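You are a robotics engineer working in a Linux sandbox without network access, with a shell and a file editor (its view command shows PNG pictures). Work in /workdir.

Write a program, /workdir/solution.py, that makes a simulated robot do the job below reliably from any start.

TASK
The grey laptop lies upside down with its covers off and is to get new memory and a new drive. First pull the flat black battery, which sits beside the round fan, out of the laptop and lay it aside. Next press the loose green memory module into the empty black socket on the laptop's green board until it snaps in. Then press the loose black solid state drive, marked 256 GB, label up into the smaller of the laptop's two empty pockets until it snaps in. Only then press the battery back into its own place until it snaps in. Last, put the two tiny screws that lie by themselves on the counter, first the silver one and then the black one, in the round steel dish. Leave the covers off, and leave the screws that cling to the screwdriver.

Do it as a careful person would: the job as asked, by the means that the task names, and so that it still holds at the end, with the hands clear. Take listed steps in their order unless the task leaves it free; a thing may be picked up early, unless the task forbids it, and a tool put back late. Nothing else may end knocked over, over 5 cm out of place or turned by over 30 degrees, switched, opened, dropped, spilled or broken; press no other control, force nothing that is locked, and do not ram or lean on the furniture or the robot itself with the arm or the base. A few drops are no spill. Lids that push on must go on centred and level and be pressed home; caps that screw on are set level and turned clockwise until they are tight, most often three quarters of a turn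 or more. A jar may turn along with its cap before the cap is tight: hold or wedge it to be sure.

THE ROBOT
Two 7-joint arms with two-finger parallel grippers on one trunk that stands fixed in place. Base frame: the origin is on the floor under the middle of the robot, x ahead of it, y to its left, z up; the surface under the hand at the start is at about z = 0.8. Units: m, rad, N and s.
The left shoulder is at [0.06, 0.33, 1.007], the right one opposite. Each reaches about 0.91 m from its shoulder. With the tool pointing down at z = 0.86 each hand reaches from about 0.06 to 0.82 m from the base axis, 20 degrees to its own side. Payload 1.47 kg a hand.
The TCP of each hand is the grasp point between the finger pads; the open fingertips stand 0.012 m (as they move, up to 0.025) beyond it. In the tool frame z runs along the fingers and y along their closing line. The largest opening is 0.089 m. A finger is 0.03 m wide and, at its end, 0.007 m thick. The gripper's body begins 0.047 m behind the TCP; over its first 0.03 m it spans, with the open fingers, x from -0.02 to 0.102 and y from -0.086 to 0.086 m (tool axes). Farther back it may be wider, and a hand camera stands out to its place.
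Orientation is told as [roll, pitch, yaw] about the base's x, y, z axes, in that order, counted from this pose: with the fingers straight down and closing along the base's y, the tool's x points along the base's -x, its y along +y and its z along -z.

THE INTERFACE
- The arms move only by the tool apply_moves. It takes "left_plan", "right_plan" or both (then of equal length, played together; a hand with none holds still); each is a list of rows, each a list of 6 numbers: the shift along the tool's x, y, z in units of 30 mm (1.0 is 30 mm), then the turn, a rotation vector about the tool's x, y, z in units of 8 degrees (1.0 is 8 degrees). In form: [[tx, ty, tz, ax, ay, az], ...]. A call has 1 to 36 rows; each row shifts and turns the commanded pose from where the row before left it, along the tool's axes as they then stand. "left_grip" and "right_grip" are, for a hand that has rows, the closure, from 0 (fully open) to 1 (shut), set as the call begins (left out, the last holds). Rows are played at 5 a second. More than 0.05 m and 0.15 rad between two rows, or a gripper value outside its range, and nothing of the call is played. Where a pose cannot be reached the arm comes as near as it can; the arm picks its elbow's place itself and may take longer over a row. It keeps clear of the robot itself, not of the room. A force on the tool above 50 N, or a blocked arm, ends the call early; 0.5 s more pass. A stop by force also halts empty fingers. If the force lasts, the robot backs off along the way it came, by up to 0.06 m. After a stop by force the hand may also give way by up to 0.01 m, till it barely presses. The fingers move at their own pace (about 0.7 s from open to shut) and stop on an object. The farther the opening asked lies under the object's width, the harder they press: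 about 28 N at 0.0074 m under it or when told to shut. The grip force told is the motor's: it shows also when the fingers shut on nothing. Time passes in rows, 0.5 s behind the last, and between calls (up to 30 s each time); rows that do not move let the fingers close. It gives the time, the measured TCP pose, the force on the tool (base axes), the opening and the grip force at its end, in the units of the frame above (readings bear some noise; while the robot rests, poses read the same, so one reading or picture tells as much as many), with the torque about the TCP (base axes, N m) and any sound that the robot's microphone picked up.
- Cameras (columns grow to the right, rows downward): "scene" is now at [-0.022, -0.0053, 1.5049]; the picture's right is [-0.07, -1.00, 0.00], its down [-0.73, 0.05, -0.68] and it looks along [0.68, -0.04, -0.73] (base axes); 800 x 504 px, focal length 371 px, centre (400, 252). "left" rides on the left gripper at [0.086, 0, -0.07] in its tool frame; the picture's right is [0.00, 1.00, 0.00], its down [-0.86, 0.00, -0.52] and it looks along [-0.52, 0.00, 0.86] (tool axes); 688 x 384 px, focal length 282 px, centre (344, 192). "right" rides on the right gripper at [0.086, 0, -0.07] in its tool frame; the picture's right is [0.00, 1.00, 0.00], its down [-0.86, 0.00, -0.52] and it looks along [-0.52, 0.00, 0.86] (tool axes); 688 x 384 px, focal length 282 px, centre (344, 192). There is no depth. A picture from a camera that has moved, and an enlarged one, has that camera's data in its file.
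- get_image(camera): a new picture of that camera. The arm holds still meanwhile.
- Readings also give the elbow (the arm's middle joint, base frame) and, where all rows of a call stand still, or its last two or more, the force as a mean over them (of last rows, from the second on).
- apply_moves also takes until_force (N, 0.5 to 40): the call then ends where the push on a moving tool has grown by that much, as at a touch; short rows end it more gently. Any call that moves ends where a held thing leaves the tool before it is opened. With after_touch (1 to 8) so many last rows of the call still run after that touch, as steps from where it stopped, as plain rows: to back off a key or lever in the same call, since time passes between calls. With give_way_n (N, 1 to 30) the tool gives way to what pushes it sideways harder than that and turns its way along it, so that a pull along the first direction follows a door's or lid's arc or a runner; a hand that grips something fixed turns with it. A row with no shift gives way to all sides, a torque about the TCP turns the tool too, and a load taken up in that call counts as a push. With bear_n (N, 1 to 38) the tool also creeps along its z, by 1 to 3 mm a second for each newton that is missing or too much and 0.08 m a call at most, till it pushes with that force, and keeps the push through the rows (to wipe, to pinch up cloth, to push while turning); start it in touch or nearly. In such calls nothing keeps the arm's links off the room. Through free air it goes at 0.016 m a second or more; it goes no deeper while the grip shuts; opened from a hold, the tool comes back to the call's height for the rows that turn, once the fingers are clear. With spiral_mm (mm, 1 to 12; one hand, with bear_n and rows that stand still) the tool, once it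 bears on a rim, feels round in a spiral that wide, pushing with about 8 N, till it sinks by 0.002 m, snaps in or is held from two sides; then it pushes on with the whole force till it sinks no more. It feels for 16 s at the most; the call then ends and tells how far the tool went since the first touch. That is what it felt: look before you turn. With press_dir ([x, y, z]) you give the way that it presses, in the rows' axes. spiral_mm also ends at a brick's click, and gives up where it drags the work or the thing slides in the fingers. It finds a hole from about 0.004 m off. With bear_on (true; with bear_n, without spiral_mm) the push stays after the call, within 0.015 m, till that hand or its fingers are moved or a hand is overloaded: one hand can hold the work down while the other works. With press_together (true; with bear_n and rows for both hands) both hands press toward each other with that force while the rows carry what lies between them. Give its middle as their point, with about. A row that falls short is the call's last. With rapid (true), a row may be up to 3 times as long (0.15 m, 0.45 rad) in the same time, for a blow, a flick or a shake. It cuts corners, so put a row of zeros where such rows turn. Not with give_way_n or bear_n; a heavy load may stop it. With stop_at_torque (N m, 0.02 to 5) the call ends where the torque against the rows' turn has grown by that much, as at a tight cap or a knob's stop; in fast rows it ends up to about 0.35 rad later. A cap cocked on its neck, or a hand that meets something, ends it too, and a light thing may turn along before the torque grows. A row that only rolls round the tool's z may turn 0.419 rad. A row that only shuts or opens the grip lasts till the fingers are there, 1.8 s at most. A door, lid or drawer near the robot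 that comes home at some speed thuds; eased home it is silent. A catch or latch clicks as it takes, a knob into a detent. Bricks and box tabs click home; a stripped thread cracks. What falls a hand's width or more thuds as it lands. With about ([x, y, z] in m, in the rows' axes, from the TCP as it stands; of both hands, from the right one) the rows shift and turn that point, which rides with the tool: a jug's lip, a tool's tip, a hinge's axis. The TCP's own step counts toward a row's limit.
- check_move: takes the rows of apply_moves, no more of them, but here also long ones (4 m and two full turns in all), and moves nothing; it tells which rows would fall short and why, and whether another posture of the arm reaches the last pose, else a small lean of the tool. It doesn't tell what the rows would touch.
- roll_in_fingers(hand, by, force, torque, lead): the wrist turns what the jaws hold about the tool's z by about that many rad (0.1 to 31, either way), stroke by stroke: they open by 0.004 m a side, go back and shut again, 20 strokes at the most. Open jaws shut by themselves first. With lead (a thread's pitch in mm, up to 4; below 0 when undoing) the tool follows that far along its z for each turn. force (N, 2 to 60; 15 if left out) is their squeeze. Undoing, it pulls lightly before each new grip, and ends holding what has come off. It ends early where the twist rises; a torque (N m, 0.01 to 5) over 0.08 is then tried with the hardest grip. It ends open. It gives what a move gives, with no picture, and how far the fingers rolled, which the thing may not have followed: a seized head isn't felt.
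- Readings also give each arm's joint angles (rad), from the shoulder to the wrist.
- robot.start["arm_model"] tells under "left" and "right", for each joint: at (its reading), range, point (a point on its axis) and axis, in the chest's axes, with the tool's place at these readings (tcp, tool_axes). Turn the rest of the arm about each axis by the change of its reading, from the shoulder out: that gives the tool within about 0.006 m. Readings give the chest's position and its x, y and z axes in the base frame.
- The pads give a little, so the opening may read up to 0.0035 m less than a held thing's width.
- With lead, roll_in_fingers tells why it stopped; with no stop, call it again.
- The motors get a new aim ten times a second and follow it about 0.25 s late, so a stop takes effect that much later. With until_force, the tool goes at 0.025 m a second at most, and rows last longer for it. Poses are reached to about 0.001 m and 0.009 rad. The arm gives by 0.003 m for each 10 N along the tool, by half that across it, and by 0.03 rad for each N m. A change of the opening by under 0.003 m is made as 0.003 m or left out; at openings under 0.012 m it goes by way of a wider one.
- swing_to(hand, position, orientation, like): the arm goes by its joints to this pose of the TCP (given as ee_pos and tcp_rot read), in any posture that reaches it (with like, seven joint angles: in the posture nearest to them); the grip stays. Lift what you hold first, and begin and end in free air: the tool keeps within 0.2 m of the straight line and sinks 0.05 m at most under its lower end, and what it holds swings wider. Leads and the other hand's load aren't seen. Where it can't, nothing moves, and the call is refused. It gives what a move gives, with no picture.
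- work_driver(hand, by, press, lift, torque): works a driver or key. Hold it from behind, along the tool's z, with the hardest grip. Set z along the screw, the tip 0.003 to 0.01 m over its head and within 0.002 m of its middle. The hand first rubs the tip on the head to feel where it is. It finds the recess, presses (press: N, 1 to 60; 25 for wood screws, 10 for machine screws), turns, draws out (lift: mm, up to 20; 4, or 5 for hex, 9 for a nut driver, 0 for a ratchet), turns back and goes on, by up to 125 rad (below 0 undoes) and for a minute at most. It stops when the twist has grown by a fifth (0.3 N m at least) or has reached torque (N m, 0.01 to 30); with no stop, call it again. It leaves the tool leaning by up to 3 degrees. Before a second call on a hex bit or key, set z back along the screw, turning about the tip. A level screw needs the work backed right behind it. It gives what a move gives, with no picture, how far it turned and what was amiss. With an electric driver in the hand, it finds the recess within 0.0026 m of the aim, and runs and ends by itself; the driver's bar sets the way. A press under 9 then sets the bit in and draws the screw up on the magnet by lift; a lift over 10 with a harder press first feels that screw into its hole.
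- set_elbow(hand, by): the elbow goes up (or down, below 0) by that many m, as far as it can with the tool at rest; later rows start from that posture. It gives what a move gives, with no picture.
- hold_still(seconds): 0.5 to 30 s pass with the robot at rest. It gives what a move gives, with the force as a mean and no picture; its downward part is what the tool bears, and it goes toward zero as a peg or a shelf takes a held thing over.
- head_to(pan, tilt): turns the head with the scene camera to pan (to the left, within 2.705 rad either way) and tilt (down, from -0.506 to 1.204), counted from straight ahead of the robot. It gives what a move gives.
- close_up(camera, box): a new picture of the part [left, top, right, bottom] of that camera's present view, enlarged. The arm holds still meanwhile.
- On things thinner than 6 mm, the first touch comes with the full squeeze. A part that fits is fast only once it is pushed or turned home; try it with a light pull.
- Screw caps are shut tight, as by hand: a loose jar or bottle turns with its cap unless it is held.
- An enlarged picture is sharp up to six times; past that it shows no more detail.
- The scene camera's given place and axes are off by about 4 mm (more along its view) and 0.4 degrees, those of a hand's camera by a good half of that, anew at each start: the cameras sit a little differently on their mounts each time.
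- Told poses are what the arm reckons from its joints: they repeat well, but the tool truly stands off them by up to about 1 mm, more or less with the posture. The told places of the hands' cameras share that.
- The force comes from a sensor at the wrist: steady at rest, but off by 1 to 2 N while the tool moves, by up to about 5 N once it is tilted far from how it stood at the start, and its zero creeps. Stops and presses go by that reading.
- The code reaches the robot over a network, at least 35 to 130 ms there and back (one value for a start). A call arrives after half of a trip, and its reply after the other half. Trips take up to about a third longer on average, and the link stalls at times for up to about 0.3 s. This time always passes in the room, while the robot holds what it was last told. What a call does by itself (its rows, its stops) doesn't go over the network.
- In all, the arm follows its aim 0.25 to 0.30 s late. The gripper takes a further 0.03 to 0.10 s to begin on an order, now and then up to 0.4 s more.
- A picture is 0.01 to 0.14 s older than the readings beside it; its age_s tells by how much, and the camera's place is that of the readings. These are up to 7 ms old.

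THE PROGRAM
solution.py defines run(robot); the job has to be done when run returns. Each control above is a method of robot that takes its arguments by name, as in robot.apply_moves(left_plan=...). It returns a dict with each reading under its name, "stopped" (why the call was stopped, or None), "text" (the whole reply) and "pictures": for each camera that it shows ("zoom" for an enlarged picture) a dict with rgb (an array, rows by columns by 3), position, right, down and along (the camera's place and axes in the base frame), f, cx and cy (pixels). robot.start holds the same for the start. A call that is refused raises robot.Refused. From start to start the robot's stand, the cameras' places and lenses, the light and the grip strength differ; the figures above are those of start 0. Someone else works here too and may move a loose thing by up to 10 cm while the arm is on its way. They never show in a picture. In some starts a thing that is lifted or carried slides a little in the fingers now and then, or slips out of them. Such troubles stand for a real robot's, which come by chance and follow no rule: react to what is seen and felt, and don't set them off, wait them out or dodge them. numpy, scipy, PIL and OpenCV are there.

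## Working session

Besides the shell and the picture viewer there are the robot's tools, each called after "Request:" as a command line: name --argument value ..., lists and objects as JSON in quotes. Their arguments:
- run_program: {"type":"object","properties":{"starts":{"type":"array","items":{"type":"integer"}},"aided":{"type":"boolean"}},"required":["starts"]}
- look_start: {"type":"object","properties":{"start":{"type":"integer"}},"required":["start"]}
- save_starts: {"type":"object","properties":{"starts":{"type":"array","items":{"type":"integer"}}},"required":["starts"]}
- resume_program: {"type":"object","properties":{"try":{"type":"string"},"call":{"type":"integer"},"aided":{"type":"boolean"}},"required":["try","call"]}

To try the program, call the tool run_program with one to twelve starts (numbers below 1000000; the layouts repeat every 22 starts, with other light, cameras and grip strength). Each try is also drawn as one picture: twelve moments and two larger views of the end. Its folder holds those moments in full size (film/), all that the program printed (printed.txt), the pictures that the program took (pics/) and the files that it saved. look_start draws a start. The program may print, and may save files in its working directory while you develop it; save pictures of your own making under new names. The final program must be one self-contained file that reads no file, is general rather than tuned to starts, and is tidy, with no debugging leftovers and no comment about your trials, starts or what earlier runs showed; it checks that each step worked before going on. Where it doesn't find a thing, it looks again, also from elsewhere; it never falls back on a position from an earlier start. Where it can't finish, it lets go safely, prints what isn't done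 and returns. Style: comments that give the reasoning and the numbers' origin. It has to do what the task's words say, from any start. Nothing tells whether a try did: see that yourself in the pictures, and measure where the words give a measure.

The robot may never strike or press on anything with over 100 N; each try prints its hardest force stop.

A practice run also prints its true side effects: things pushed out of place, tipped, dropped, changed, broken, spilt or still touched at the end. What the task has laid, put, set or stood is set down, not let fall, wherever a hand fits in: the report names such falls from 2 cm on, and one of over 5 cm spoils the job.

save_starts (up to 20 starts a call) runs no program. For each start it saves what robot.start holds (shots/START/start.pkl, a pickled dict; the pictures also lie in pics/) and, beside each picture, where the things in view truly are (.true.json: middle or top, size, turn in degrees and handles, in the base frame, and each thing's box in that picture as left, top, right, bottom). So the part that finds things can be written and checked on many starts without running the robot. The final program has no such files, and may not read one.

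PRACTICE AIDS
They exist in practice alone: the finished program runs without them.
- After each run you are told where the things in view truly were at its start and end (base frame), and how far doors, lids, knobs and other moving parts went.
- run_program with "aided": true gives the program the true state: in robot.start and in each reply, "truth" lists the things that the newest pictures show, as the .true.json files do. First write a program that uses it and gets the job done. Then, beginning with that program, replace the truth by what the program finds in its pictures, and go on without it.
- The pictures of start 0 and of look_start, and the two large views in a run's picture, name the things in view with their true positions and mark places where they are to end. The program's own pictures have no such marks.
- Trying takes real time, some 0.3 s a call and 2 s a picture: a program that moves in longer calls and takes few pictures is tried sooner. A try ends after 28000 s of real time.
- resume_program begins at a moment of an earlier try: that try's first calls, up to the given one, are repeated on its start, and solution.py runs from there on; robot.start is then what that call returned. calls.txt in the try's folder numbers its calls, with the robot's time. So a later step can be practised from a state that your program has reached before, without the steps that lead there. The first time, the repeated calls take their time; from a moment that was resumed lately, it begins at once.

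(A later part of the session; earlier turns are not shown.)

Request:
run_program --starts '[147,148,149,150,151,152,153,154,155,156,157,158]'

```text
start 147: the program ran to its end; ended at 581 s after 436 calls; force stops 0; side effects: none; picture: runs/024_start147/film.png
truly, at the start (base frame, m): laptop middle [0.454, 0.027, 0.816], turned -85.0 degrees; steel parts dish middle [0.69, -0.07, 0.822], turned -90.0 degrees; eight gigabyte memory module middle [0.442, -0.252, 0.804], turned -99.0 degrees; cooling fan middle [0.513, -0.102, 0.818], turned to -0.0 degrees (shut 0.0, open 360.0); cross-head screwdriver middle [0.371, -0.277, 0.81], turned -91.0 degrees; laptop battery middle [0.505, -0.011, 0.818], turned -85.0 degrees; swivel cap middle [0.369, -0.397, 0.81], turned to 0.0 degrees (shut 0.0, open 360.0); laptop lid middle [0.453, 0.027, 0.805], turned to -0.0 degrees (shut 0.0, open 135.0); solid state drive middle [0.49, 0.34, 0.803], turned -90.0 degrees; anti-slip mat middle [0.507, -0.489, 0.801], its own corners [[0.367, 0.073, 0.801], [0.349, -1.047, 0.801], [0.647, -1.051, 0.801], [0.665, 0.068, 0.801]], 100% lying open
truly, at the end (base frame, m): laptop middle [0.455, 0.029, 0.816], turned -84.0 degrees; laptop screw middle [0.67, -0.055, 0.819], turned -32.0 degrees; steel parts dish middle [0.69, -0.071, 0.822], turned -90.0 degrees; laptop screw middle [0.677, -0.092, 0.819], turned -75.0 degrees; swivel cap middle [0.369, -0.397, 0.81], turned to 0.0 degrees (shut 0.0, open 360.0); anti-slip mat middle [0.507, -0.489, 0.801], its own corners [[0.367, 0.073, 0.801], [0.349, -1.047, 0.801], [0.647, -1.051, 0.801], [0.665, 0.068, 0.801]], 100% lying open; cross-head screwdriver middle [0.371, -0.277, 0.81], turned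 -91.0 degrees; tester screwdriver middle [0.541, -0.723, 0.809], turned -91.0 degrees; cleaning cloth middle [0.592, 0.788, 0.801], its own corners [[0.474, 0.894, 0.801], [0.484, 0.677, 0.802], [0.704, 0.686, 0.802], [0.694, 0.903, 0.802]], 100% lying open
truly, parts that move: cooling fan turns from 0 (shut) to 360 (open) degrees: -0 at the start, -0 to -0 on the way, 0 at the end; swivel cap turns from 0 (shut) to 360 (open) degrees: 0 at the start, 0 to 0 on the way, 0 at the end; laptop lid turns from 0 (shut) to 135 (open) degrees: -0 at the start, -0 to -0 on the way, -0 at the end; disc tray slides from 0 (shut) to 115 (open) mm: 0 at the start, 0 to 0 on the way, 0 at the end; middle right sliding door slides from 0 (shut) to 500 (open) mm: 0 at the start, 0 to 0 on the way, 0 at the end
All steps are done.

start 148: the program ran to its end; ended at 633 s after 489 calls; force stops 1, the hardest at 50 N; side effects: none; picture: runs/024_start148/film.png
truly, at the start (base frame, m): laptop middle [0.504, 0.027, 0.816], turned -85.0 degrees; steel parts dish middle [0.74, -0.07, 0.822], turned -90.0 degrees; eight gigabyte memory module middle [0.492, -0.252, 0.804], turned -99.0 degrees; cooling fan middle [0.563, -0.102, 0.818], turned to -0.0 degrees (shut 0.0, open 360.0); cross-head screwdriver middle [0.421, -0.277, 0.81], turned -91.0 degrees; laptop battery middle [0.555, -0.011, 0.818], turned -85.0 degrees; laptop lid middle [0.503, 0.027, 0.805], turned to -0.0 degrees (shut 0.0, open 135.0); swivel cap middle [0.419, -0.397, 0.81], turned to 0.0 degrees (shut 0.0, open 360.0); anti-slip mat middle [0.557, -0.489, 0.801], its own corners [[0.417, 0.073, 0.801], [0.399, -1.047, 0.801], [0.697, -1.051, 0.801], [0.715, 0.068, 0.801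]], 100% lying open; solid state drive middle [0.54, 0.34, 0.803], turned -90.0 degrees
truly, at the end (base frame, m): laptop middle [0.506, 0.027, 0.816], turned -84.0 degrees; laptop screw middle [0.721, -0.058, 0.819], turned -28.0 degrees; steel parts dish middle [0.74, -0.07, 0.822], turned -90.0 degrees; laptop screw middle [0.728, -0.09, 0.819], turned -76.0 degrees; swivel cap middle [0.419, -0.397, 0.81], turned to 0.0 degrees (shut 0.0, open 360.0); eject pin middle [0.448, 0.682, 0.8], turned -55.0 degrees; cross-head screwdriver middle [0.421, -0.277, 0.81], turned -91.0 degrees; anti-slip mat middle [0.557, -0.489, 0.801], its own corners [[0.417, 0.073, 0.801], [0.399, -1.046, 0.801], [0.697, -1.051, 0.801], [0.715, 0.068, 0.801]], 100% lying open; tester screwdriver middle [0.591, -0.723, 0.809], turned -91.0 degrees
truly, parts that move: cooling fan turns from 0 (shut) to 360 (open) degrees: -0 at the start, -0 to -0 on the way, 0 at the end; laptop lid turns from 0 (shut) to 135 (open) degrees: -0 at the start, -0 to -0 on the way, -0 at the end; swivel cap turns from 0 (shut) to 360 (open) degrees: 0 at the start, 0 to 0 on the way, 0 at the end; disc tray slides from 0 (shut) to 115 (open) mm: 0 at the start, 0 to 0 on the way, 0 at the end; kitchen scale tare button slides from 0 (shut) to 2 (open) mm: -0 at the start, -0 to -0 on the way, -0 at the end; middle right sliding door slides from 0 (shut) to 500 (open) mm: 0 at the start, 0 to 0 on the way, 0 at the end
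All steps are done.

start 149: the program ran to its end; ended at 698 s after 533 calls; force stops 0; side effects: none; picture: runs/024_start149/film.png
truly, at the start (base frame, m): laptop middle [0.504, -0.023, 0.816], turned -85.0 degrees; steel parts dish middle [0.74, -0.12, 0.822], turned -90.0 degrees; solid state drive middle [0.54, 0.29, 0.803], turned -90.0 degrees; laptop lid middle [0.503, -0.023, 0.805], turned to -0.0 degrees (shut 0.0, open 135.0); laptop battery middle [0.555, -0.061, 0.818], turned -85.0 degrees; cooling fan middle [0.563, -0.152, 0.818], turned to -0.0 degrees (shut 0.0, open 360.0); eight gigabyte memory module middle [0.492, -0.302, 0.804], turned -99.0 degrees; cross-head screwdriver middle [0.421, -0.327, 0.81], turned -91.0 degrees; swivel cap middle [0.419, -0.447, 0.81], turned to 0.0 degrees (shut 0.0, open 360.0)
truly, at the end (base frame, m): laptop middle [0.504, -0.024, 0.816], turned -85.0 degrees; laptop screw middle [0.723, -0.108, 0.819], turned -2.0 degrees; steel parts dish middle [0.74, -0.12, 0.822], turned -90.0 degrees; laptop screw middle [0.728, -0.142, 0.819], turned -79.0 degrees; swivel cap middle [0.419, -0.447, 0.81], turned to 0.0 degrees (shut 0.0, open 360.0); cross-head screwdriver middle [0.421, -0.328, 0.81], turned -91.0 degrees; anti-slip mat middle [0.557, -0.539, 0.801], its own corners [[0.417, 0.023, 0.801], [0.399, -1.097, 0.801], [0.697, -1.101, 0.801], [0.715, 0.018, 0.801]], 100% lying open; tester screwdriver middle [0.591, -0.773, 0.809], turned -92.0 degrees; cleaning cloth middle [0.642, 0.738, 0.801], its own corners [[0.524, 0.844, 0.801], [0.534, 0.627, 0.802], [0.754, 0.636, 0.802], [0.744, 0.853, 0.802]], 100% lying open
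truly, parts that move: laptop lid turns from 0 (shut) to 135 (open) degrees: -0 at the start, -0 to -0 on the way, -0 at the end; cooling fan turns from 0 (shut) to 360 (open) degrees: -0 at the start, -0 to -0 on the way, 0 at the end; swivel cap turns from 0 (shut) to 360 (open) degrees: 0 at the start, 0 to 0 on the way, 0 at the end; disc tray slides from 0 (shut) to 115 (open) mm: 0 at the start, 0 to 0 on the way, 0 at the end; middle right sliding door slides from 0 (shut) to 500 (open) mm: 0 at the start, 0 to 0 on the way, 0 at the end; middle left sliding door slides from 0 (shut) to 500 (open) mm: 0 at the start, 0 to 0 on the way, 0 at the end
All steps are done.

start 150: the program ran to its end; ended at 963 s after 818 calls; force stops 0; side effects: none; picture: runs/024_start150/film.png
truly, at the start (base frame, m): laptop middle [0.504, -0.023, 0.816], turned -85.0 degrees; steel parts dish middle [0.74, -0.12, 0.822], turned -90.0 degrees; laptop lid middle [0.503, -0.023, 0.805], turned to -0.0 degrees (shut 0.0, open 135.0); cooling fan middle [0.563, -0.152, 0.818], turned to -0.0 degrees (shut 0.0, open 360.0); eight gigabyte memory module middle [0.492, -0.302, 0.804], turned -99.0 degrees; cross-head screwdriver middle [0.421, -0.327, 0.81], turned -91.0 degrees; laptop battery middle [0.555, -0.061, 0.818], turned -85.0 degrees; solid state drive middle [0.54, 0.29, 0.803], turned -90.0 degrees; swivel cap middle [0.419, -0.447, 0.81], turned to 0.0 degrees (shut 0.0, open 360.0)
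truly, at the end (base frame, m): laptop middle [0.505, -0.023, 0.816], turned -85.0 degrees; laptop screw middle [0.743, -0.118, 0.817], turned 85.0 degrees; steel parts dish middle [0.74, -0.12, 0.822], turned -90.0 degrees; laptop screw middle [0.727, -0.142, 0.819], turned -80.0 degrees; cross-head screwdriver middle [0.421, -0.327, 0.81], turned -91.0 degrees; anti-slip mat middle [0.557, -0.539, 0.801], its own corners [[0.417, 0.023, 0.801], [0.399, -1.097, 0.801], [0.697, -1.101, 0.801], [0.715, 0.018, 0.801]], 100% lying open; cleaning cloth middle [0.642, 0.738, 0.801], its own corners [[0.524, 0.845, 0.801], [0.534, 0.627, 0.802], [0.753, 0.636, 0.802], [0.744, 0.853, 0.802]], 100% lying open
truly, parts that move: laptop lid turns from 0 (shut) to 135 (open) degrees: -0 at the start, -0 to -0 on the way, -0 at the end; cooling fan turns from 0 (shut) to 360 (open) degrees: -0 at the start, -0 to -0 on the way, 0 at the end; swivel cap turns from 0 (shut) to 360 (open) degrees: 0 at the start, 0 to 0 on the way, 0 at the end; kitchen scale tare button slides from 0 (shut) to 2 (open) mm: -0 at the start, -0 to -0 on the way, -0 at the end; disc tray slides from 0 (shut) to 115 (open) mm: 0 at the start, 0 to 0 on the way, 0 at the end; middle right sliding door slides from 0 (shut) to 500 (open) mm: 0 at the start, 0 to 0 on the way, 0 at the end; middle left sliding door slides from 0 (shut) to 500 (open) mm: 0 at the start, 0 to 0 on the way, 0 at the end
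All steps are done.

start 151: the program ran to its end; ended at 593 s after 436 calls; force stops 0; side effects: none; picture: runs/024_start151/film.png
truly, at the start (base frame, m): laptop middle [0.504, -0.023, 0.816], turned -85.0 degrees; steel parts dish middle [0.74, -0.12, 0.822], turned -90.0 degrees; eight gigabyte memory module middle [0.492, -0.302, 0.804], turned -99.0 degrees; cooling fan middle [0.563, -0.152, 0.818], turned to -0.0 degrees (shut 0.0, open 360.0); cross-head screwdriver middle [0.421, -0.327, 0.81], turned -91.0 degrees; laptop battery middle [0.555, -0.061, 0.818], turned -85.0 degrees; laptop lid middle [0.503, -0.023, 0.805], turned to -0.0 degrees (shut 0.0, open 135.0); solid state drive middle [0.54, 0.29, 0.803], turned -90.0 degrees; swivel cap middle [0.419, -0.447, 0.81], turned to 0.0 degrees (shut 0.0, open 360.0)
truly, at the end (base frame, m): laptop middle [0.505, -0.023, 0.816], turned -85.0 degrees; laptop screw middle [0.721, -0.111, 0.819], turned -92.0 degrees; steel parts dish middle [0.74, -0.12, 0.822], turned -90.0 degrees; laptop screw middle [0.729, -0.142, 0.819], turned -80.0 degrees; swivel cap middle [0.42, -0.444, 0.81], turned to 0.0 degrees (shut 0.0, open 360.0); eject pin middle [0.448, 0.632, 0.8], turned -55.0 degrees; cross-head screwdriver middle [0.423, -0.324, 0.81], turned -91.0 degrees; anti-slip mat middle [0.557, -0.536, 0.801], its own corners [[0.417, 0.024, 0.801], [0.397, -1.092, 0.801], [0.695, -1.098, 0.801], [0.715, 0.019, 0.801]], 100% lying open; tester screwdriver middle [0.59, -0.77, 0.809], turned -92.0 degrees; cleaning cloth middle [0.642, 0.738, 0.801], its own corners [[0.524, 0.844, 0.801], [0.534, 0.627, 0.802], [0.754, 0.636, 0.802], [0.744, 0.853, 0.802]],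 100% lying open
truly, parts that move: cooling fan turns from 0 (shut) to 360 (open) degrees: -0 at the start, -0 to -0 on the way, 0 at the end; laptop lid turns from 0 (shut) to 135 (open) degrees: -0 at the start, -0 to -0 on the way, -0 at the end; swivel cap turns from 0 (shut) to 360 (open) degrees: 0 at the start, 0 to 0 on the way, 0 at the end; eject key slides from 0 (shut) to 1 (open) mm: -0 at the start, -0 to -0 on the way, -0 at the end; disc tray slides from 0 (shut) to 115 (open) mm: 0 at the start, 0 to 0 on the way, 0 at the end; middle right sliding door slides from 0 (shut) to 500 (open) mm: 0 at the start, 0 to 0 on the way, 0 at the end; middle left sliding door slides from 0 (shut) to 500 (open) mm: 0 at the start, 0 to 0 on the way, 0 at the end
All steps are done.

start 152: the program ran to its end; ended at 1048 s after 857 calls; force stops 1, the hardest at 50 N; side effects: none; picture: runs/024_start152/film.png
truly, at the start (base frame, m): laptop middle [0.504, -0.023, 0.816], turned -85.0 degrees; steel parts dish middle [0.74, -0.12, 0.822], turned -90.0 degrees; cross-head screwdriver middle [0.421, -0.327, 0.81], turned -91.0 degrees; eight gigabyte memory module middle [0.492, -0.302, 0.804], turned -99.0 degrees; cooling fan middle [0.563, -0.152, 0.818], turned to -0.0 degrees (shut 0.0, open 360.0); swivel cap middle [0.419, -0.447, 0.81], turned to 0.0 degrees (shut 0.0, open 360.0); laptop battery middle [0.555, -0.061, 0.818], turned -85.0 degrees; laptop lid middle [0.503, -0.023, 0.805], turned to -0.0 degrees (shut 0.0, open 135.0); solid state drive middle [0.54, 0.29, 0.803], turned -90.0 degrees; anti-slip mat middle [0.557, -0.539, 0.801], its own corners [[0.417, 0.023, 0.801], [0.399, -1.097, 0.801], [0.697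, -1.101, 0.801], [0.715, 0.018, 0.801]], 100% lying open
truly, at the end (base frame, m): laptop middle [0.507, -0.023, 0.816], turned -84.0 degrees; laptop screw middle [0.743, -0.122, 0.817], turned 77.0 degrees; steel parts dish middle [0.74, -0.121, 0.822], turned -90.0 degrees; laptop screw middle [0.727, -0.142, 0.819], turned -80.0 degrees; swivel cap middle [0.419, -0.447, 0.81], turned to 0.0 degrees (shut 0.0, open 360.0); eject pin middle [0.448, 0.632, 0.8], turned -55.0 degrees; cross-head screwdriver middle [0.421, -0.327, 0.81], turned -91.0 degrees; anti-slip mat middle [0.557, -0.539, 0.801], its own corners [[0.417, 0.023, 0.801], [0.399, -1.097, 0.801], [0.697, -1.101, 0.801], [0.715, 0.018, 0.801]], 100% lying open; tester screwdriver middle [0.591, -0.773, 0.809], turned -91.0 degrees; cleaning cloth middle [0.642, 0.738, 0.801], its own corners [[0.524, 0.844, 0.801], [0.534, 0.627, 0.802], [0.754, 0.636, 0.802], [0.744, 0.853, 0.802]], 100% lying open
truly, parts that move: cooling fan turns from 0 (shut) to 360 (open) degrees: -0 at the start, -0 to 0.1 on the way, 0.1 at the end; swivel cap turns from 0 (shut) to 360 (open) degrees: 0 at the start, 0 to 0 on the way, 0 at the end; laptop lid turns from 0 (shut) to 135 (open) degrees: -0 at the start, -0 to -0 on the way, -0 at the end; kitchen scale tare button slides from 0 (shut) to 2 (open) mm: -0 at the start, -0 to -0 on the way, -0 at the end; disc tray slides from 0 (shut) to 115 (open) mm: 0 at the start, 0 to 0 on the way, 0 at the end; middle right sliding door slides from 0 (shut) to 500 (open) mm: 0 at the start, 0 to 0 on the way, 0 at the end; middle left sliding door slides from 0 (shut) to 500 (open) mm: 0 at the start, 0 to 0 on the way, 0 at the end
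All steps are done.

start 153: the program ran to its end; ended at 945 s after 782 calls; force stops 1, the hardest at 50 N; side effects: none; picture: runs/024_start153/film.png
truly, at the start (base frame, m): laptop middle [0.504, -0.023, 0.816], turned -85.0 degrees; steel parts dish middle [0.74, -0.12, 0.822], turned -90.0 degrees; laptop lid middle [0.503, -0.023, 0.805], turned to -0.0 degrees (shut 0.0, open 135.0); laptop battery middle [0.555, -0.061, 0.818], turned -85.0 degrees; solid state drive middle [0.54, 0.29, 0.803], turned -90.0 degrees; cross-head screwdriver middle [0.421, -0.327, 0.81], turned -91.0 degrees; cooling fan middle [0.563, -0.152, 0.818], turned to -0.0 degrees (shut 0.0, open 360.0); eight gigabyte memory module middle [0.492, -0.302, 0.804], turned -99.0 degrees; swivel cap middle [0.419, -0.447, 0.81], turned to 0.0 degrees (shut 0.0, open 360.0)
truly, at the end (base frame, m): laptop middle [0.505, -0.023, 0.816], turned -84.0 degrees; laptop screw middle [0.745, -0.118, 0.817], turned 84.0 degrees; steel parts dish middle [0.74, -0.12, 0.822], turned -90.0 degrees; laptop screw middle [0.728, -0.142, 0.819], turned -80.0 degrees; swivel cap middle [0.419, -0.447, 0.81], turned to 0.0 degrees (shut 0.0, open 360.0); cross-head screwdriver middle [0.421, -0.327, 0.81], turned -91.0 degrees; anti-slip mat middle [0.557, -0.539, 0.801], its own corners [[0.417, 0.023, 0.801], [0.399, -1.097, 0.801], [0.697, -1.101, 0.801], [0.715, 0.019, 0.801]], 100% lying open; tester screwdriver middle [0.591, -0.773, 0.809], turned -91.0 degrees; cleaning cloth middle [0.642, 0.738, 0.801], its own corners [[0.524, 0.845, 0.801], [0.534, 0.627, 0.802], [0.753, 0.636, 0.802], [0.744, 0.853, 0.802]], 100% lying open
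truly, parts that move: laptop lid turns from 0 (shut) to 135 (open) degrees: -0 at the start, -0 to -0 on the way, -0 at the end; cooling fan turns from 0 (shut) to 360 (open) degrees: -0 at the start, -0 to -0 on the way, -0 at the end; swivel cap turns from 0 (shut) to 360 (open) degrees: 0 at the start, 0 to 0 on the way, 0 at the end; disc tray slides from 0 (shut) to 115 (open) mm: 0 at the start, 0 to 0 on the way, 0 at the end; middle right sliding door slides from 0 (shut) to 500 (open) mm: 0 at the start, 0 to 0 on the way, 0 at the end; middle left sliding door slides from 0 (shut) to 500 (open) mm: 0 at the start, 0 to 0 on the way, 0 at the end
All steps are done.

start 154: the program ran to its end; ended at 641 s after 490 calls; force stops 1, the hardest at 50 N; side effects: none; picture: runs/024_start154/film.png
truly, at the start (base frame, m): laptop middle [0.454, 0.027, 0.816], turned -85.0 degrees; steel parts dish middle [0.69, -0.07, 0.822], turned -90.0 degrees; laptop lid middle [0.453, 0.027, 0.805], turned to -0.0 degrees (shut 0.0, open 135.0); cooling fan middle [0.513, -0.102, 0.818], turned to -0.0 degrees (shut 0.0, open 360.0); laptop battery middle [0.505, -0.011, 0.818], turned -85.0 degrees; eight gigabyte memory module middle [0.442, -0.252, 0.804], turned -99.0 degrees; solid state drive middle [0.49, 0.34, 0.803], turned -90.0 degrees; cross-head screwdriver middle [0.371, -0.277, 0.81], turned -91.0 degrees; swivel cap middle [0.369, -0.397, 0.81], turned to 0.0 degrees (shut 0.0, open 360.0)
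truly, at the end (base frame, m): laptop middle [0.454, 0.028, 0.816], turned -84.0 degrees; laptop screw middle [0.672, -0.056, 0.819], turned -5.0 degrees; steel parts dish middle [0.69, -0.07, 0.822], turned -90.0 degrees; laptop screw middle [0.678, -0.092, 0.819], turned -127.0 degrees; swivel cap middle [0.369, -0.397, 0.81], turned to 0.0 degrees (shut 0.0, open 360.0); anti-slip mat middle [0.507, -0.489, 0.801], its own corners [[0.367, 0.073, 0.801], [0.349, -1.047, 0.801], [0.647, -1.051, 0.801], [0.665, 0.068, 0.801]], 100% lying open; cross-head screwdriver middle [0.371, -0.277, 0.81], turned -91.0 degrees; tester screwdriver middle [0.541, -0.723, 0.809], turned -91.0 degrees; cleaning cloth middle [0.592, 0.788, 0.801], its own corners [[0.474, 0.894, 0.801], [0.484, 0.677, 0.802], [0.704, 0.686, 0.802], [0.694, 0.903, 0.802]], 100% lying open
truly, parts that move: laptop lid turns from 0 (shut) to 135 (open) degrees: -0 at the start, -0 to -0 on the way, -0 at the end; cooling fan turns from 0 (shut) to 360 (open) degrees: -0 at the start, -0.1 to -0 on the way, -0.1 at the end; swivel cap turns from 0 (shut) to 360 (open) degrees: 0 at the start, 0 to 0 on the way, 0 at the end; disc tray slides from 0 (shut) to 115 (open) mm: 0 at the start, 0 to 0 on the way, 0 at the end; kitchen scale tare button slides from 0 (shut) to 2 (open) mm: -0 at the start, -0 to -0 on the way, -0 at the end; middle right sliding door slides from 0 (shut) to 500 (open) mm: 0 at the start, 0 to 0 on the way, 0 at the end
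All steps are done.

start 155: the program ran to its end; ended at 1028 s after 829 calls; force stops 0; side effects: none; picture: runs/024_start155/film.png
truly, at the start (base frame, m): laptop middle [0.504, 0.027, 0.816], turned -85.0 degrees; steel parts dish middle [0.74, -0.07, 0.822], turned -90.0 degrees; spare screw middle [0.42, -0.186, 0.819], turned 178.0 degrees; laptop lid middle [0.503, 0.027, 0.805], turned to -0.0 degrees (shut 0.0, open 135.0); solid state drive middle [0.54, 0.34, 0.803], turned -90.0 degrees; laptop battery middle [0.555, -0.011, 0.818], turned -85.0 degrees; cross-head screwdriver middle [0.421, -0.277, 0.81], turned -91.0 degrees; eight gigabyte memory module middle [0.492, -0.252, 0.804], turned -99.0 degrees; cooling fan middle [0.563, -0.102, 0.818], turned to -0.0 degrees (shut 0.0, open 360.0); swivel cap middle [0.419, -0.397, 0.81], turned to 0.0 degrees (shut 0.0, open 360.0)
truly, at the end (base frame, m): laptop middle [0.505, 0.027, 0.816], turned -85.0 degrees; laptop screw middle [0.722, -0.059, 0.819], turned 30.0 degrees; steel parts dish middle [0.74, -0.069, 0.822], turned -91.0 degrees; laptop screw middle [0.729, -0.091, 0.819], turned -76.0 degrees; swivel cap middle [0.419, -0.397, 0.81], turned to 0.0 degrees (shut 0.0, open 360.0); cross-head screwdriver middle [0.421, -0.277, 0.81], turned -91.0 degrees; anti-slip mat middle [0.557, -0.489, 0.801], its own corners [[0.417, 0.073, 0.801], [0.399, -1.047, 0.801], [0.697, -1.051, 0.801], [0.715, 0.069, 0.801]], 100% lying open; tester screwdriver middle [0.591, -0.723, 0.809], turned -91.0 degrees; spare screw middle [0.42, -0.186, 0.819], turned 178.0 degrees
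truly, parts that move: laptop lid turns from 0 (shut) to 135 (open) degrees: -0 at the start, -0 to -0 on the way, -0 at the end; cooling fan turns from 0 (shut) to 360 (open) degrees: -0 at the start, -0 to -0 on the way, -0 at the end; swivel cap turns from 0 (shut) to 360 (open) degrees: 0 at the start, 0 to 0 on the way, 0 at the end; disc tray slides from 0 (shut) to 115 (open) mm: 0 at the start, 0 to 0 on the way, 0 at the end; middle right sliding door slides from 0 (shut) to 500 (open) mm: 0 at the start, 0 to 0 on the way, 0 at the end; middle left sliding door slides from 0 (shut) to 500 (open) mm: 0 at the start, 0 to 0 on the way, 0 at the end
All steps are done.

start 156: the program ran to its end; ended at 1045 s after 903 calls; force stops 0; side effects: none; picture: runs/024_start156/film.png
truly, at the start (base frame, m): laptop middle [0.504, -0.023, 0.816], turned -85.0 degrees; steel parts dish middle [0.74, -0.12, 0.822], turned -90.0 degrees; laptop lid middle [0.503, -0.023, 0.805], turned to -0.0 degrees (shut 0.0, open 135.0); cross-head screwdriver middle [0.421, -0.327, 0.81], turned -91.0 degrees; eight gigabyte memory module middle [0.492, -0.302, 0.804], turned -99.0 degrees; cooling fan middle [0.563, -0.152, 0.818], turned to -0.0 degrees (shut 0.0, open 360.0); laptop battery middle [0.555, -0.061, 0.818], turned -85.0 degrees; solid state drive middle [0.54, 0.29, 0.803], turned -90.0 degrees; swivel cap middle [0.419, -0.447, 0.81], turned to 0.0 degrees (shut 0.0, open 360.0)
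truly, at the end (base frame, m): laptop middle [0.505, -0.024, 0.816], turned -85.0 degrees; laptop screw middle [0.743, -0.117, 0.817], turned 83.0 degrees; steel parts dish middle [0.74, -0.12, 0.822], turned -90.0 degrees; laptop screw middle [0.728, -0.141, 0.819], turned -79.0 degrees; swivel cap middle [0.419, -0.447, 0.81], turned to 0.0 degrees (shut 0.0, open 360.0); cross-head screwdriver middle [0.421, -0.327, 0.81], turned -91.0 degrees; anti-slip mat middle [0.557, -0.539, 0.801], its own corners [[0.417, 0.023, 0.801], [0.399, -1.097, 0.801], [0.697, -1.101, 0.801], [0.715, 0.018, 0.801]], 100% lying open; tester screwdriver middle [0.591, -0.773, 0.809], turned -91.0 degrees; cleaning cloth middle [0.642, 0.738, 0.801], its own corners [[0.524, 0.844, 0.801], [0.534, 0.627, 0.802], [0.754, 0.636, 0.802], [0.744, 0.853, 0.802]], 100% lying open
truly, parts that move: laptop lid turns from 0 (shut) to 135 (open) degrees: -0 at the start, -0 to -0 on the way, -0 at the end; cooling fan turns from 0 (shut) to 360 (open) degrees: -0 at the start, -0 to -0 on the way, -0 at the end; swivel cap turns from 0 (shut) to 360 (open) degrees: 0 at the start, 0 to 0 on the way, 0 at the end; kitchen scale tare button slides from 0 (shut) to 2 (open) mm: -0 at the start, -0 to -0 on the way, -0 at the end; disc tray slides from 0 (shut) to 115 (open) mm: 0 at the start, 0 to 0 on the way, 0 at the end; middle right sliding door slides from 0 (shut) to 500 (open) mm: 0 at the start, 0 to 0 on the way, 0 at the end; middle left sliding door slides from 0 (shut) to 500 (open) mm: 0 at the start, 0 to 0 on the way, 0 at the end
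All steps are done.

start 157: the program ran to its end; ended at 606 s after 464 calls; force stops 1, the hardest at 50 N; side effects: none; picture: runs/024_start157/film.png
truly, at the start (base frame, m): laptop middle [0.454, 0.027, 0.816], turned -85.0 degrees; steel parts dish middle [0.69, -0.07, 0.822], turned -90.0 degrees; cooling fan middle [0.513, -0.102, 0.818], turned to -0.0 degrees (shut 0.0, open 360.0); eight gigabyte memory module middle [0.442, -0.252, 0.804], turned -99.0 degrees; laptop battery middle [0.505, -0.011, 0.818], turned -85.0 degrees; cross-head screwdriver middle [0.371, -0.277, 0.81], turned -91.0 degrees; laptop lid middle [0.453, 0.027, 0.805], turned to -0.0 degrees (shut 0.0, open 135.0); solid state drive middle [0.49, 0.34, 0.803], turned -90.0 degrees; swivel cap middle [0.369, -0.397, 0.81], turned to 0.0 degrees (shut 0.0, open 360.0)
truly, at the end (base frame, m): laptop middle [0.456, 0.026, 0.816], turned -85.0 degrees; laptop screw middle [0.669, -0.056, 0.819], turned -3.0 degrees; steel parts dish middle [0.69, -0.07, 0.822], turned -90.0 degrees; laptop screw middle [0.678, -0.091, 0.819], turned -72.0 degrees; swivel cap middle [0.369, -0.397, 0.81], turned to 0.0 degrees (shut 0.0, open 360.0); anti-slip mat middle [0.507, -0.489, 0.801], its own corners [[0.367, 0.073, 0.801], [0.349, -1.047, 0.801], [0.647, -1.051, 0.801], [0.665, 0.068, 0.801]], 100% lying open; cross-head screwdriver middle [0.371, -0.277, 0.81], turned -91.0 degrees; tester screwdriver middle [0.541, -0.723, 0.809], turned -91.0 degrees; cleaning cloth middle [0.592, 0.788, 0.801], its own corners [[0.474, 0.895, 0.801], [0.484, 0.677, 0.802], [0.703, 0.686, 0.802], [0.694, 0.903, 0.802]], 100% lying open
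truly, parts that move: cooling fan turns from 0 (shut) to 360 (open) degrees: -0 at the start, -0 to 0.1 on the way, 0.1 at the end; laptop lid turns from 0 (shut) to 135 (open) degrees: -0 at the start, -0 to -0 on the way, -0 at the end; swivel cap turns from 0 (shut) to 360 (open) degrees: 0 at the start, 0 to 0 on the way, 0 at the end; disc tray slides from 0 (shut) to 115 (open) mm: 0 at the start, 0 to 0 on the way, 0 at the end; kitchen scale tare button slides from 0 (shut) to 2 (open) mm: -0 at the start, -0 to -0 on the way, -0 at the end; middle right sliding door slides from 0 (shut) to 500 (open) mm: 0 at the start, 0 to 0 on the way, 0 at the end
All steps are done.

start 158: the program ran to its end; ended at 548 s after 417 calls; force stops 1, the hardest at 57 N; side effects: none; picture: runs/024_start158/film.png
truly, at the start (base frame, m): laptop middle [0.504, 0.027, 0.816], turned -85.0 degrees; steel parts dish middle [0.74, -0.07, 0.822], turned -90.0 degrees; eight gigabyte memory module middle [0.492, -0.252, 0.804], turned -99.0 degrees; cross-head screwdriver middle [0.421, -0.277, 0.81], turned -91.0 degrees; cooling fan middle [0.563, -0.102, 0.818], turned to -0.0 degrees (shut 0.0, open 360.0); swivel cap middle [0.419, -0.397, 0.81], turned to 0.0 degrees (shut 0.0, open 360.0); laptop battery middle [0.555, -0.011, 0.818], turned -85.0 degrees; laptop lid middle [0.503, 0.027, 0.805], turned to -0.0 degrees (shut 0.0, open 135.0); anti-slip mat middle [0.557, -0.489, 0.801], its own corners [[0.417, 0.073, 0.801], [0.399, -1.047, 0.801], [0.697, -1.051, 0.801], [0.715, 0.068, 0.801]], 100% lying open; solid state drive middle [0.54, 0.34, 0.803], turned -90.0 degrees
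truly, at the end (base frame, m): laptop middle [0.507, 0.027, 0.816], turned -84.0 degrees; laptop screw middle [0.72, -0.059, 0.819], turned 0.0 degrees; steel parts dish middle [0.74, -0.07, 0.822], turned -90.0 degrees; laptop screw middle [0.728, -0.09, 0.817], turned -126.0 degrees; swivel cap middle [0.419, -0.397, 0.81], turned to 0.0 degrees (shut 0.0, open 360.0); cross-head screwdriver middle [0.421, -0.277, 0.81], turned -91.0 degrees; anti-slip mat middle [0.557, -0.489, 0.801], its own corners [[0.417, 0.073, 0.801], [0.399, -1.047, 0.801], [0.697, -1.051, 0.801], [0.715, 0.068, 0.801]], 100% lying open; tester screwdriver middle [0.591, -0.723, 0.809], turned -91.0 degrees
truly, parts that move: cooling fan turns from 0 (shut) to 360 (open) degrees: -0 at the start, -0 to 0.1 on the way, 0.1 at the end; swivel cap turns from 0 (shut) to 360 (open) degrees: 0 at the start, 0 to 0 on the way, 0 at the end; laptop lid turns from 0 (shut) to 135 (open) degrees: -0 at the start, -0 to -0 on the way, -0 at the end; disc tray slides from 0 (shut) to 115 (open) mm: 0 at the start, 0 to 0 on the way, 0 at the end; middle right sliding door slides from 0 (shut) to 500 (open) mm: 0 at the start, 0 to 0 on the way, 0 at the end; middle left sliding door slides from 0 (shut) to 500 (open) mm: 0 at the start, 0 to 0 on the way, 0 at the end
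All steps are done.
```

```bash
cd /workdir; cp -r src backup/src_v4; cat dev/troubles.sh; for d in runs/024_*; do echo "== $d"; grep -E "^! " $d/log.txt | awk '{ $2=""; print }' | uniq | cut -c1-120; grep -oE "(snap|pop|thud|click|crack)[a-z ]*" $d/log.txt | grep -v snapped | tr '\n' ';'; echo; done
```

```text
#!/bin/bash
# usage: troubles.sh parts|screws|all runs...
w=$1; shift
for d in "$@"; do echo -n "${d##*start}:"; case $w in parts) awk '/> tell_screws/{exit} 1' $d/log.txt;; screws) awk '/> tell_screws/{f=1} f' $d/log.txt;; *) cat $d/log.txt;; esac | awk '/^!/{if(!p||$2=="inject")print;p=($2!="inject");next}{p=0}' | grep -v "INJECTED" | sed 's/stopped in row [0-9]* //; s/; the comm.*//; s/ (the readings.*//; s/TROUBLE //; s/the held thing left the tool/SLIP/; s/the force on the tool passed its limit at/STOP/; s/  */ /g; s/\[ /[/g; s/memory module/mod/; s/ [0-9.]* *\] \[-*0\. -*0\. / \//; s/(\(.\)[a-z]* hand)://; s/^! //; s/the //g' | uniq -c | awk '{$1=($1>1?$1"x":"");printf "%s;",$0}'; echo " => $(cut -c1-20 $d/printed.txt | head -1)"; done
== runs/024_start147
pop;snap;snap;snap;
== runs/024_start148
!  TROUBLE stopped in row 10 (right hand): the held thing left the tool; the commanded pose is now the measured one
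!  TROUBLE stopped in row 5 (right hand): the held thing left the tool; the commanded pose is now the measured one
!  TROUBLE stopped in row 1 (right hand): the force on the tool passed its limit at 50 N (the readings are from after th
pop;snap;snap;snap;
== runs/024_start149
!  TROUBLE stopped in row 4 (right hand): the held thing left the tool; the commanded pose is now the measured one
!  TROUBLE stopped in row 6 (right hand): the held thing left the tool; the commanded pose is now the measured one
!  TROUBLE stopped in row 10 (left hand): the held thing left the tool; the commanded pose is now the measured one
!  TROUBLE stopped in row 7 (left hand): the held thing left the tool; the commanded pose is now the measured one
pop;snap;snap;snap;
== runs/024_start150
!  TROUBLE the screw does not show in the dish
pop;snap;snap;snap;
== runs/024_start151
!  TROUBLE the fingers miss the memory module
!  TROUBLE stopped in row 3 (right hand): the held thing left the tool; the commanded pose is now the measured one
pop;snap;snap;snap;
== runs/024_start152
!  TROUBLE stopped in row 1 (left hand): the force on the tool passed its limit at 50 N (the readings are from after the
!  TROUBLE the screw does not show in the dish
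pop;snap;snap;snap;
== runs/024_start153
!  TROUBLE stopped in row 1 (left hand): the force on the tool passed its limit at 50 N (the readings are from after the
!  TROUBLE the screw does not show in the dish
pop;snap;snap;snap;
== runs/024_start154
!  TROUBLE stopped in row 11 (right hand): the held thing left the tool; the commanded pose is now the measured one
!  TROUBLE a finger lands on something beside the memory module
!  TROUBLE stopped in row 1 (right hand): the force on the tool passed its limit at 50 N (the readings are from after th
!  TROUBLE stopped in row 1 (left hand): the held thing left the tool; the commanded pose is now the measured one
pop;snap;snap;snap;
== runs/024_start155
!  TROUBLE stopped in row 5 (right hand): the held thing left the tool; the commanded pose is now the measured one
!  TROUBLE the screw does not show in the dish
pop;snap;snap;snap;
== runs/024_start156
!  TROUBLE the screw does not show in the dish
pop;snap;snap;snap;
== runs/024_start157
!  TROUBLE stopped in row 1 (left hand): the force on the tool passed its limit at 50 N (the readings are from after the
pop;snap;snap;snap;
== runs/024_start158
!  TROUBLE stopped in row 1 (right hand): the force on the tool passed its limit at 57 N (the readings are from after th
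pop;snap;snap;snap;
```

View /workdir/runs/024_start152/film.png

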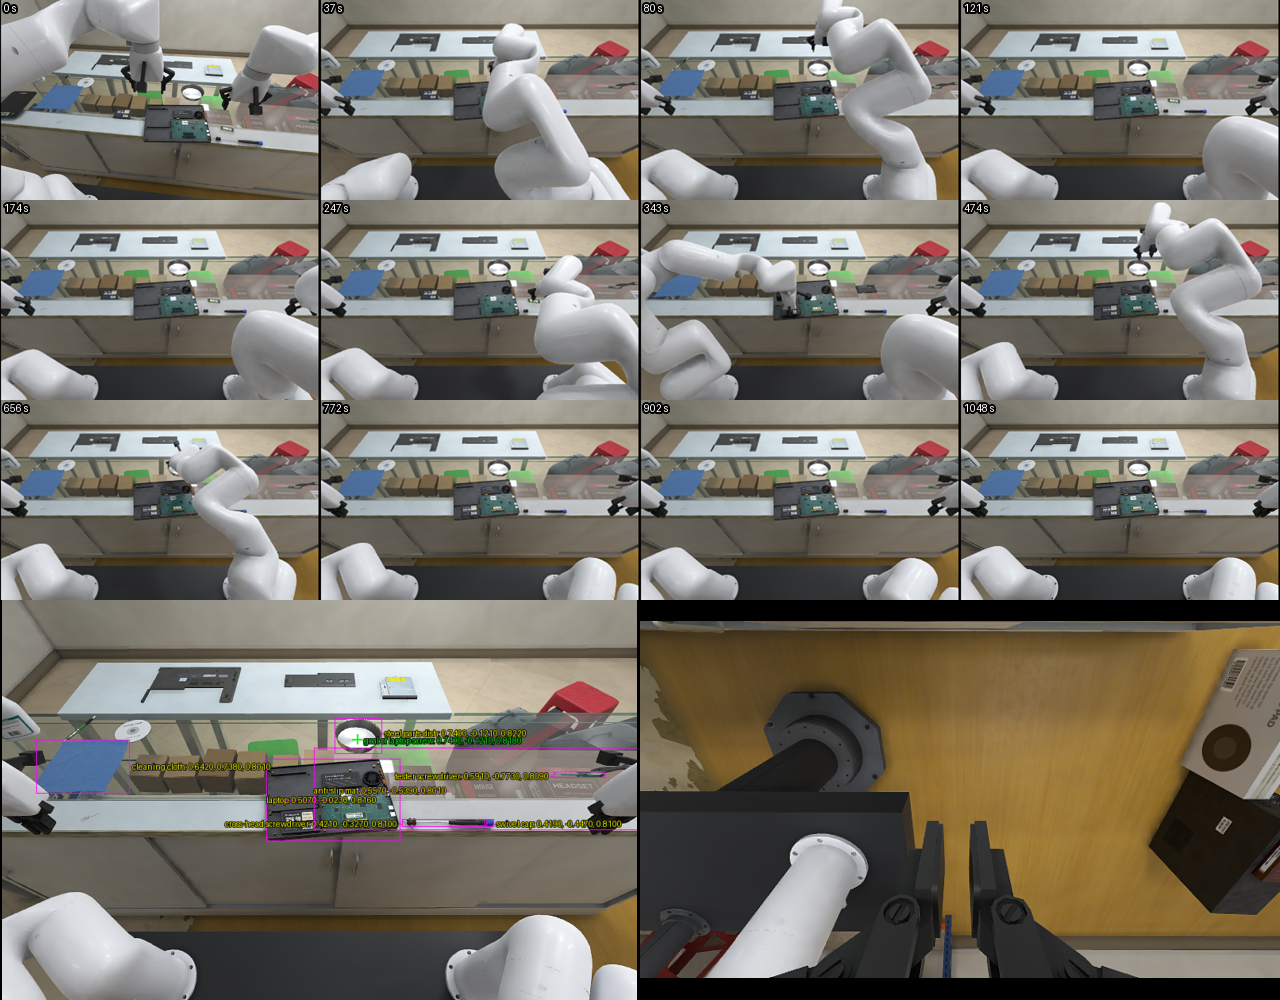

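```bash
cd /workdir && cat dev/t_dish.py dev/pics.py; for n in 150 152 153 155 156; do echo == $n; grep -nE "screws_in_dish|clear_away|screw_at" runs/024_start$n/log.txt | cut -c1-150 | head -40 | grep -vE "> screw_at"; done
```

```text
import sys;sys.path.insert(0,'dev')
from pics import *
for d in sys.argv[1:]:
    try: r=Run(d[5:])
    except AssertionError as e: print(d,e);continue
    for i,l in enumerate(r.L):
        if l.startswith('< screws_in_dish'):
            j=max(k for k in range(i) if r.L[k].startswith('< find dish'));p=np.array(nums(r.L[j])[:3])*MM
            cs=[int(m[1]) for x in r.L[j:i] for m in [re.match(r"  #(\d+) close_up",x)] if m]
            views=[r.view(c) for c in cs];mid=p+(DISH_FLOOR+2*MM-DISH_TOP)*UP;g=Grid(pose(mid),.13,.5*MM)
            c=corner_map(views,g);rad=norm(g.offsets(),axis=0)
            out=[(np.round((q-mid)[:2]*1e3).tolist(),round(float(np.nanmax(c[apart(g.points(),q)<2*MM])),1),bool(lone_speck(views,q))) for q in Bench.specks(g,c,rad<DISH_FLOOR_RADIUS,5)]
            print(d[5:],'hub %.1f'%c[rad<5*MM].max(),out)
import json,glob,os,re,sys,numpy as np
sys.path.insert(0,'/workdir/dev')
from core import *
from PIL import Image
def nums(s): return [float(x) for x in re.findall(r'-?\d+\.?\d*',s)]
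class Run:
    """zoom pictures of a run by call number"""
    def __init__(s,d):
        s.d=d='/workdir/runs/'+d;s.L=open(d+'/log.txt').read().split('\n')
        fs=sorted(glob.glob(d+'/pics/*zoom.json'),key=lambda f:int(os.path.basename(f).split('_')[0]))
        calls=[(int(m[1]),m[2]) for l in s.L for m in [re.match(r"  #(\d+) close_up \{'camera': '(\w+)'",l)] if m]
        assert len(calls)==len(fs),(len(calls),len(fs))
        s.file={c:(f,cam) for (c,cam),f in zip(calls,fs)};s.calls=[c for c,_ in calls]
        s.mount={}
        for l in s.L:
            if l.startswith('> calibrate'): a=l.split()[2]
            if l.startswith('< calibrate'): v=nums(l);s.mount[a]=pose(np.array(v[:3])*MM,np.radians(v[3:6]))
    def view(s,c,fingers=False):
        f,cam=s.file[c];j=json.load(open(f));j['rgb']=np.array(Image.open(f[:-5]+'.png').convert('RGB'))
        return View(j,s.mount.get(cam,np.eye(4)),np.inf if fingers or cam=='scene' else 0.125)
    def after(s,c,n,**k): return [s.view(x,**k) for x in s.calls if x>c and s.calls.index(x)<s.calls.index(min(y for y in s.calls if y>c))+n]
def sheet(ims,cols,path,scale=1):
    ims=[np.uint8(np.clip(np.dstack([i]*3) if i.ndim==2 else i,0,255)) for i in ims]
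    h=max(i.shape[0] for i in ims)+2;w=max(i.shape[1] for i in ims)+2
    S=np.zeros((h*-(-len(ims)//cols),w*cols,3),np.uint8)
    for k,i in enumerate(ims): S[k//cols*h:k//cols*h+i.shape[0],k%cols*w:k%cols*w+i.shape[1]]=i
    Image.fromarray(cv2.resize(S,None,fx=scale,fy=scale,interpolation=cv2.INTER_AREA)).save(path)
== 150
439:< screw_at [811.2 366.7 803.9] -> None
454:< screw_at [ 619.2 -289.3  803.9] -> (array([ 619.2, -289.6,  803.9]), 71)
469:< screw_at [479.2 177.9 803.9] -> (array([480. , 178.3, 803.9]), 152)
470:> screws_in_dish @327
485:< screws_in_dish []
486:> clear_away  @338
501:< screw_at [480.  178.3 803.9] -> (array([480.4, 178.3, 803.9]), 157)
529:> screws_in_dish @375
545:< screws_in_dish []
546:! clear_away TROUBLE the screw does not show in the dish
548:> clear_away  @387
549:> screws_in_dish @387
563:< screws_in_dish []
613:< screw_at [635.8 -46.3 803.9] -> None
637:< screw_at [806.2 -18.7 803.9] -> None
661:< screw_at [ 712.  -253.3  803.9] -> None
684:< screw_at [858.4 -84.1 803.9] -> None
708:< screw_at [800.8 -64.3 803.9] -> None
813:< screw_at [811.3 367.9 803.9] -> None
838:< screw_at [ 712.9 -206.5  803.9] -> None
862:< screw_at [ 708.9 -470.5  803.9] -> None
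887:< screw_at [498.5 158.3 803.9] -> None
916:< screw_at [404.9 152.7 803.9] -> None
940:< screw_at [552.1 170.3 803.9] -> None
== 152
443:< screw_at [ 619.1 -290.9  802.8] -> (array([ 620.4, -290.2,  802.8]), 83)
458:< screw_at [480.7 177.9 802.8] -> (array([480.7, 178.3, 802.8]), 161)
459:> screws_in_dish @313
474:< screws_in_dish []
475:> clear_away  @324
490:< screw_at [480.7 178.3 802.8] -> (array([481.1, 177.9, 802.8]), 163)
513:> screws_in_dish @356
530:< screws_in_dish []
531:! clear_away TROUBLE the screw does not show in the dish
533:> clear_away  @369
534:> screws_in_dish @369
548:< screws_in_dish []
597:< screw_at [713.6  16.4 802.8] -> None
621:< screw_at [639.2 -47.8 802.8] -> None
644:< screw_at [ 713.  -256.6  802.8] -> None
667:< screw_at [857.  -87.4 802.8] -> None
691:< screw_at [714.8 -38.2 802.8] -> None
715:< screw_at [750.2 -35.8 802.8] -> None
740:< screw_at [678.2  21.8 802.8] -> None
847:< screw_at [ 712.4 -207.4  802.8] -> None
871:< screw_at [ 718.8 -302.6  802.8] -> None
894:< screw_at [ 710.  -469.   802.8] -> None
919:< screw_at [500.4 158.2 802.8] -> None
945:< screw_at [714.8 -41.  802.8] -> None
== 153
442:< screw_at [ 619.6 -289.4  803.5] -> (array([ 619.7, -289. ,  803.5]), 58)
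457:< screw_at [479.6 177.8 803.5] -> (array([480.8, 177.8, 803.5]), 161)
458:> screws_in_dish @310
473:< screws_in_dish []
474:> clear_away  @321
489:< screw_at [480.8 177.8 803.5] -> (array([480.5, 178.2, 803.5]), 161)
514:> screws_in_dish @355
530:< screws_in_dish []
531:! clear_away TROUBLE the screw does not show in the dish
533:> clear_away  @367
534:> screws_in_dish @367
548:< screws_in_dish []
598:< screw_at [636.3 -42.8 803.5] -> None
622:< screw_at [804.3 -65.6 803.5] -> None
647:< screw_at [713.1  16.6 803.5] -> None
671:< screw_at [675.9  19.  803.5] -> None
778:< screw_at [ 714.  -206.2  803.5] -> None
802:< screw_at [ 710.8 -470.2  803.5] -> None
827:< screw_at [499.6 156.2 803.5] -> None
851:< screw_at [551.6 169.8 803.5] -> None
881:< screw_at [ 419.6 -339.8  803.5] -> None
905:< screw_at [ 647.6 -361.4  803.5] -> None
929:< screw_at [634.8 -27.8 803.5] -> None
930:> clear_away  @736
944:< screw_at [ 619.7 -289.   803.5] -> (array([ 619.7, -289. ,  803.5]), 69)
== 155
492:< screw_at [ 619.8 -238.9  803.8] -> (array([ 619.4, -239.3,  803.8]), 68)
507:< screw_at [480.6 227.5 803.8] -> (array([480.6, 228.7, 803.8]), 146)
508:> screws_in_dish @344
523:< screws_in_dish []
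524:> clear_away  @355
539:< screw_at [480.6 228.7 803.8] -> (array([481. , 228.7, 803.8]), 137)
564:> screws_in_dish @389
580:< screws_in_dish []
581:! clear_away TROUBLE the screw does not show in the dish
583:> clear_away  @401
584:> screws_in_dish @401
598:< screws_in_dish []
647:< screw_at [713.2  67.9 803.8] -> None
671:< screw_at [637.    3.7 803.8] -> None
695:< screw_at [713.8  10.9 803.8] -> None
720:< screw_at [805.6 -20.3 803.8] -> None
826:< screw_at [499.4 208.5 803.8] -> None
851:< screw_at [ 713.8 -155.5  803.8] -> None
876:< screw_at [553.  219.7 803.8] -> None
915:< screw_at [407.4 202.9 803.8] -> None
940:< screw_at [ 711.4 -417.9  803.8] -> None
969:< screw_at [ 422.6 -291.5  803.8] -> None
993:< screw_at [ 705.8 -473.1  803.8] -> None
994:> clear_away  @784
1008:< screw_at [ 619.4 -239.3  803.8] -> (array([ 619.3, -239.7,  803.8]), 66)
== 156
447:< screw_at [ 620.3 -288.7  803.2] -> (array([ 619.9, -289.1,  803.2]), 90)
471:< screw_at [ 713.9 -206.3  803.2] -> None
495:< screw_at [ 713.9 -254.3  803.2] -> None
519:< screw_at [ 647.5 -360.7  803.2] -> None
534:< screw_at [477.9 177.7 803.2] -> (array([480.3, 177.3, 803.2]), 195)
535:> screws_in_dish @387
550:< screws_in_dish []
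551:> clear_away  @398
566:< screw_at [480.3 177.3 803.2] -> (array([480.3, 177.7, 803.2]), 198)
597:> screws_in_dish @438
613:< screws_in_dish []
614:! clear_away TROUBLE the screw does not show in the dish
616:> clear_away  @450
617:> screws_in_dish @450
631:< screws_in_dish []
682:< screw_at [ 859.7 -132.2  803.2] -> None
707:< screw_at [677.9  22.  803.2] -> None
732:< screw_at [637.1 -44.6 803.2] -> None
757:< screw_at [713.3  17.8 803.2] -> None
782:< screw_at [ 789.5 -184.4  803.2] -> None
805:< screw_at [803.3 -63.8 803.2] -> None
911:< screw_at [ 713.1 -207.2  803.2] -> None
935:< screw_at [ 709.9 -469.6  803.2] -> None
957:< screw_at [ 713.9 -253.6  803.2] -> None
```

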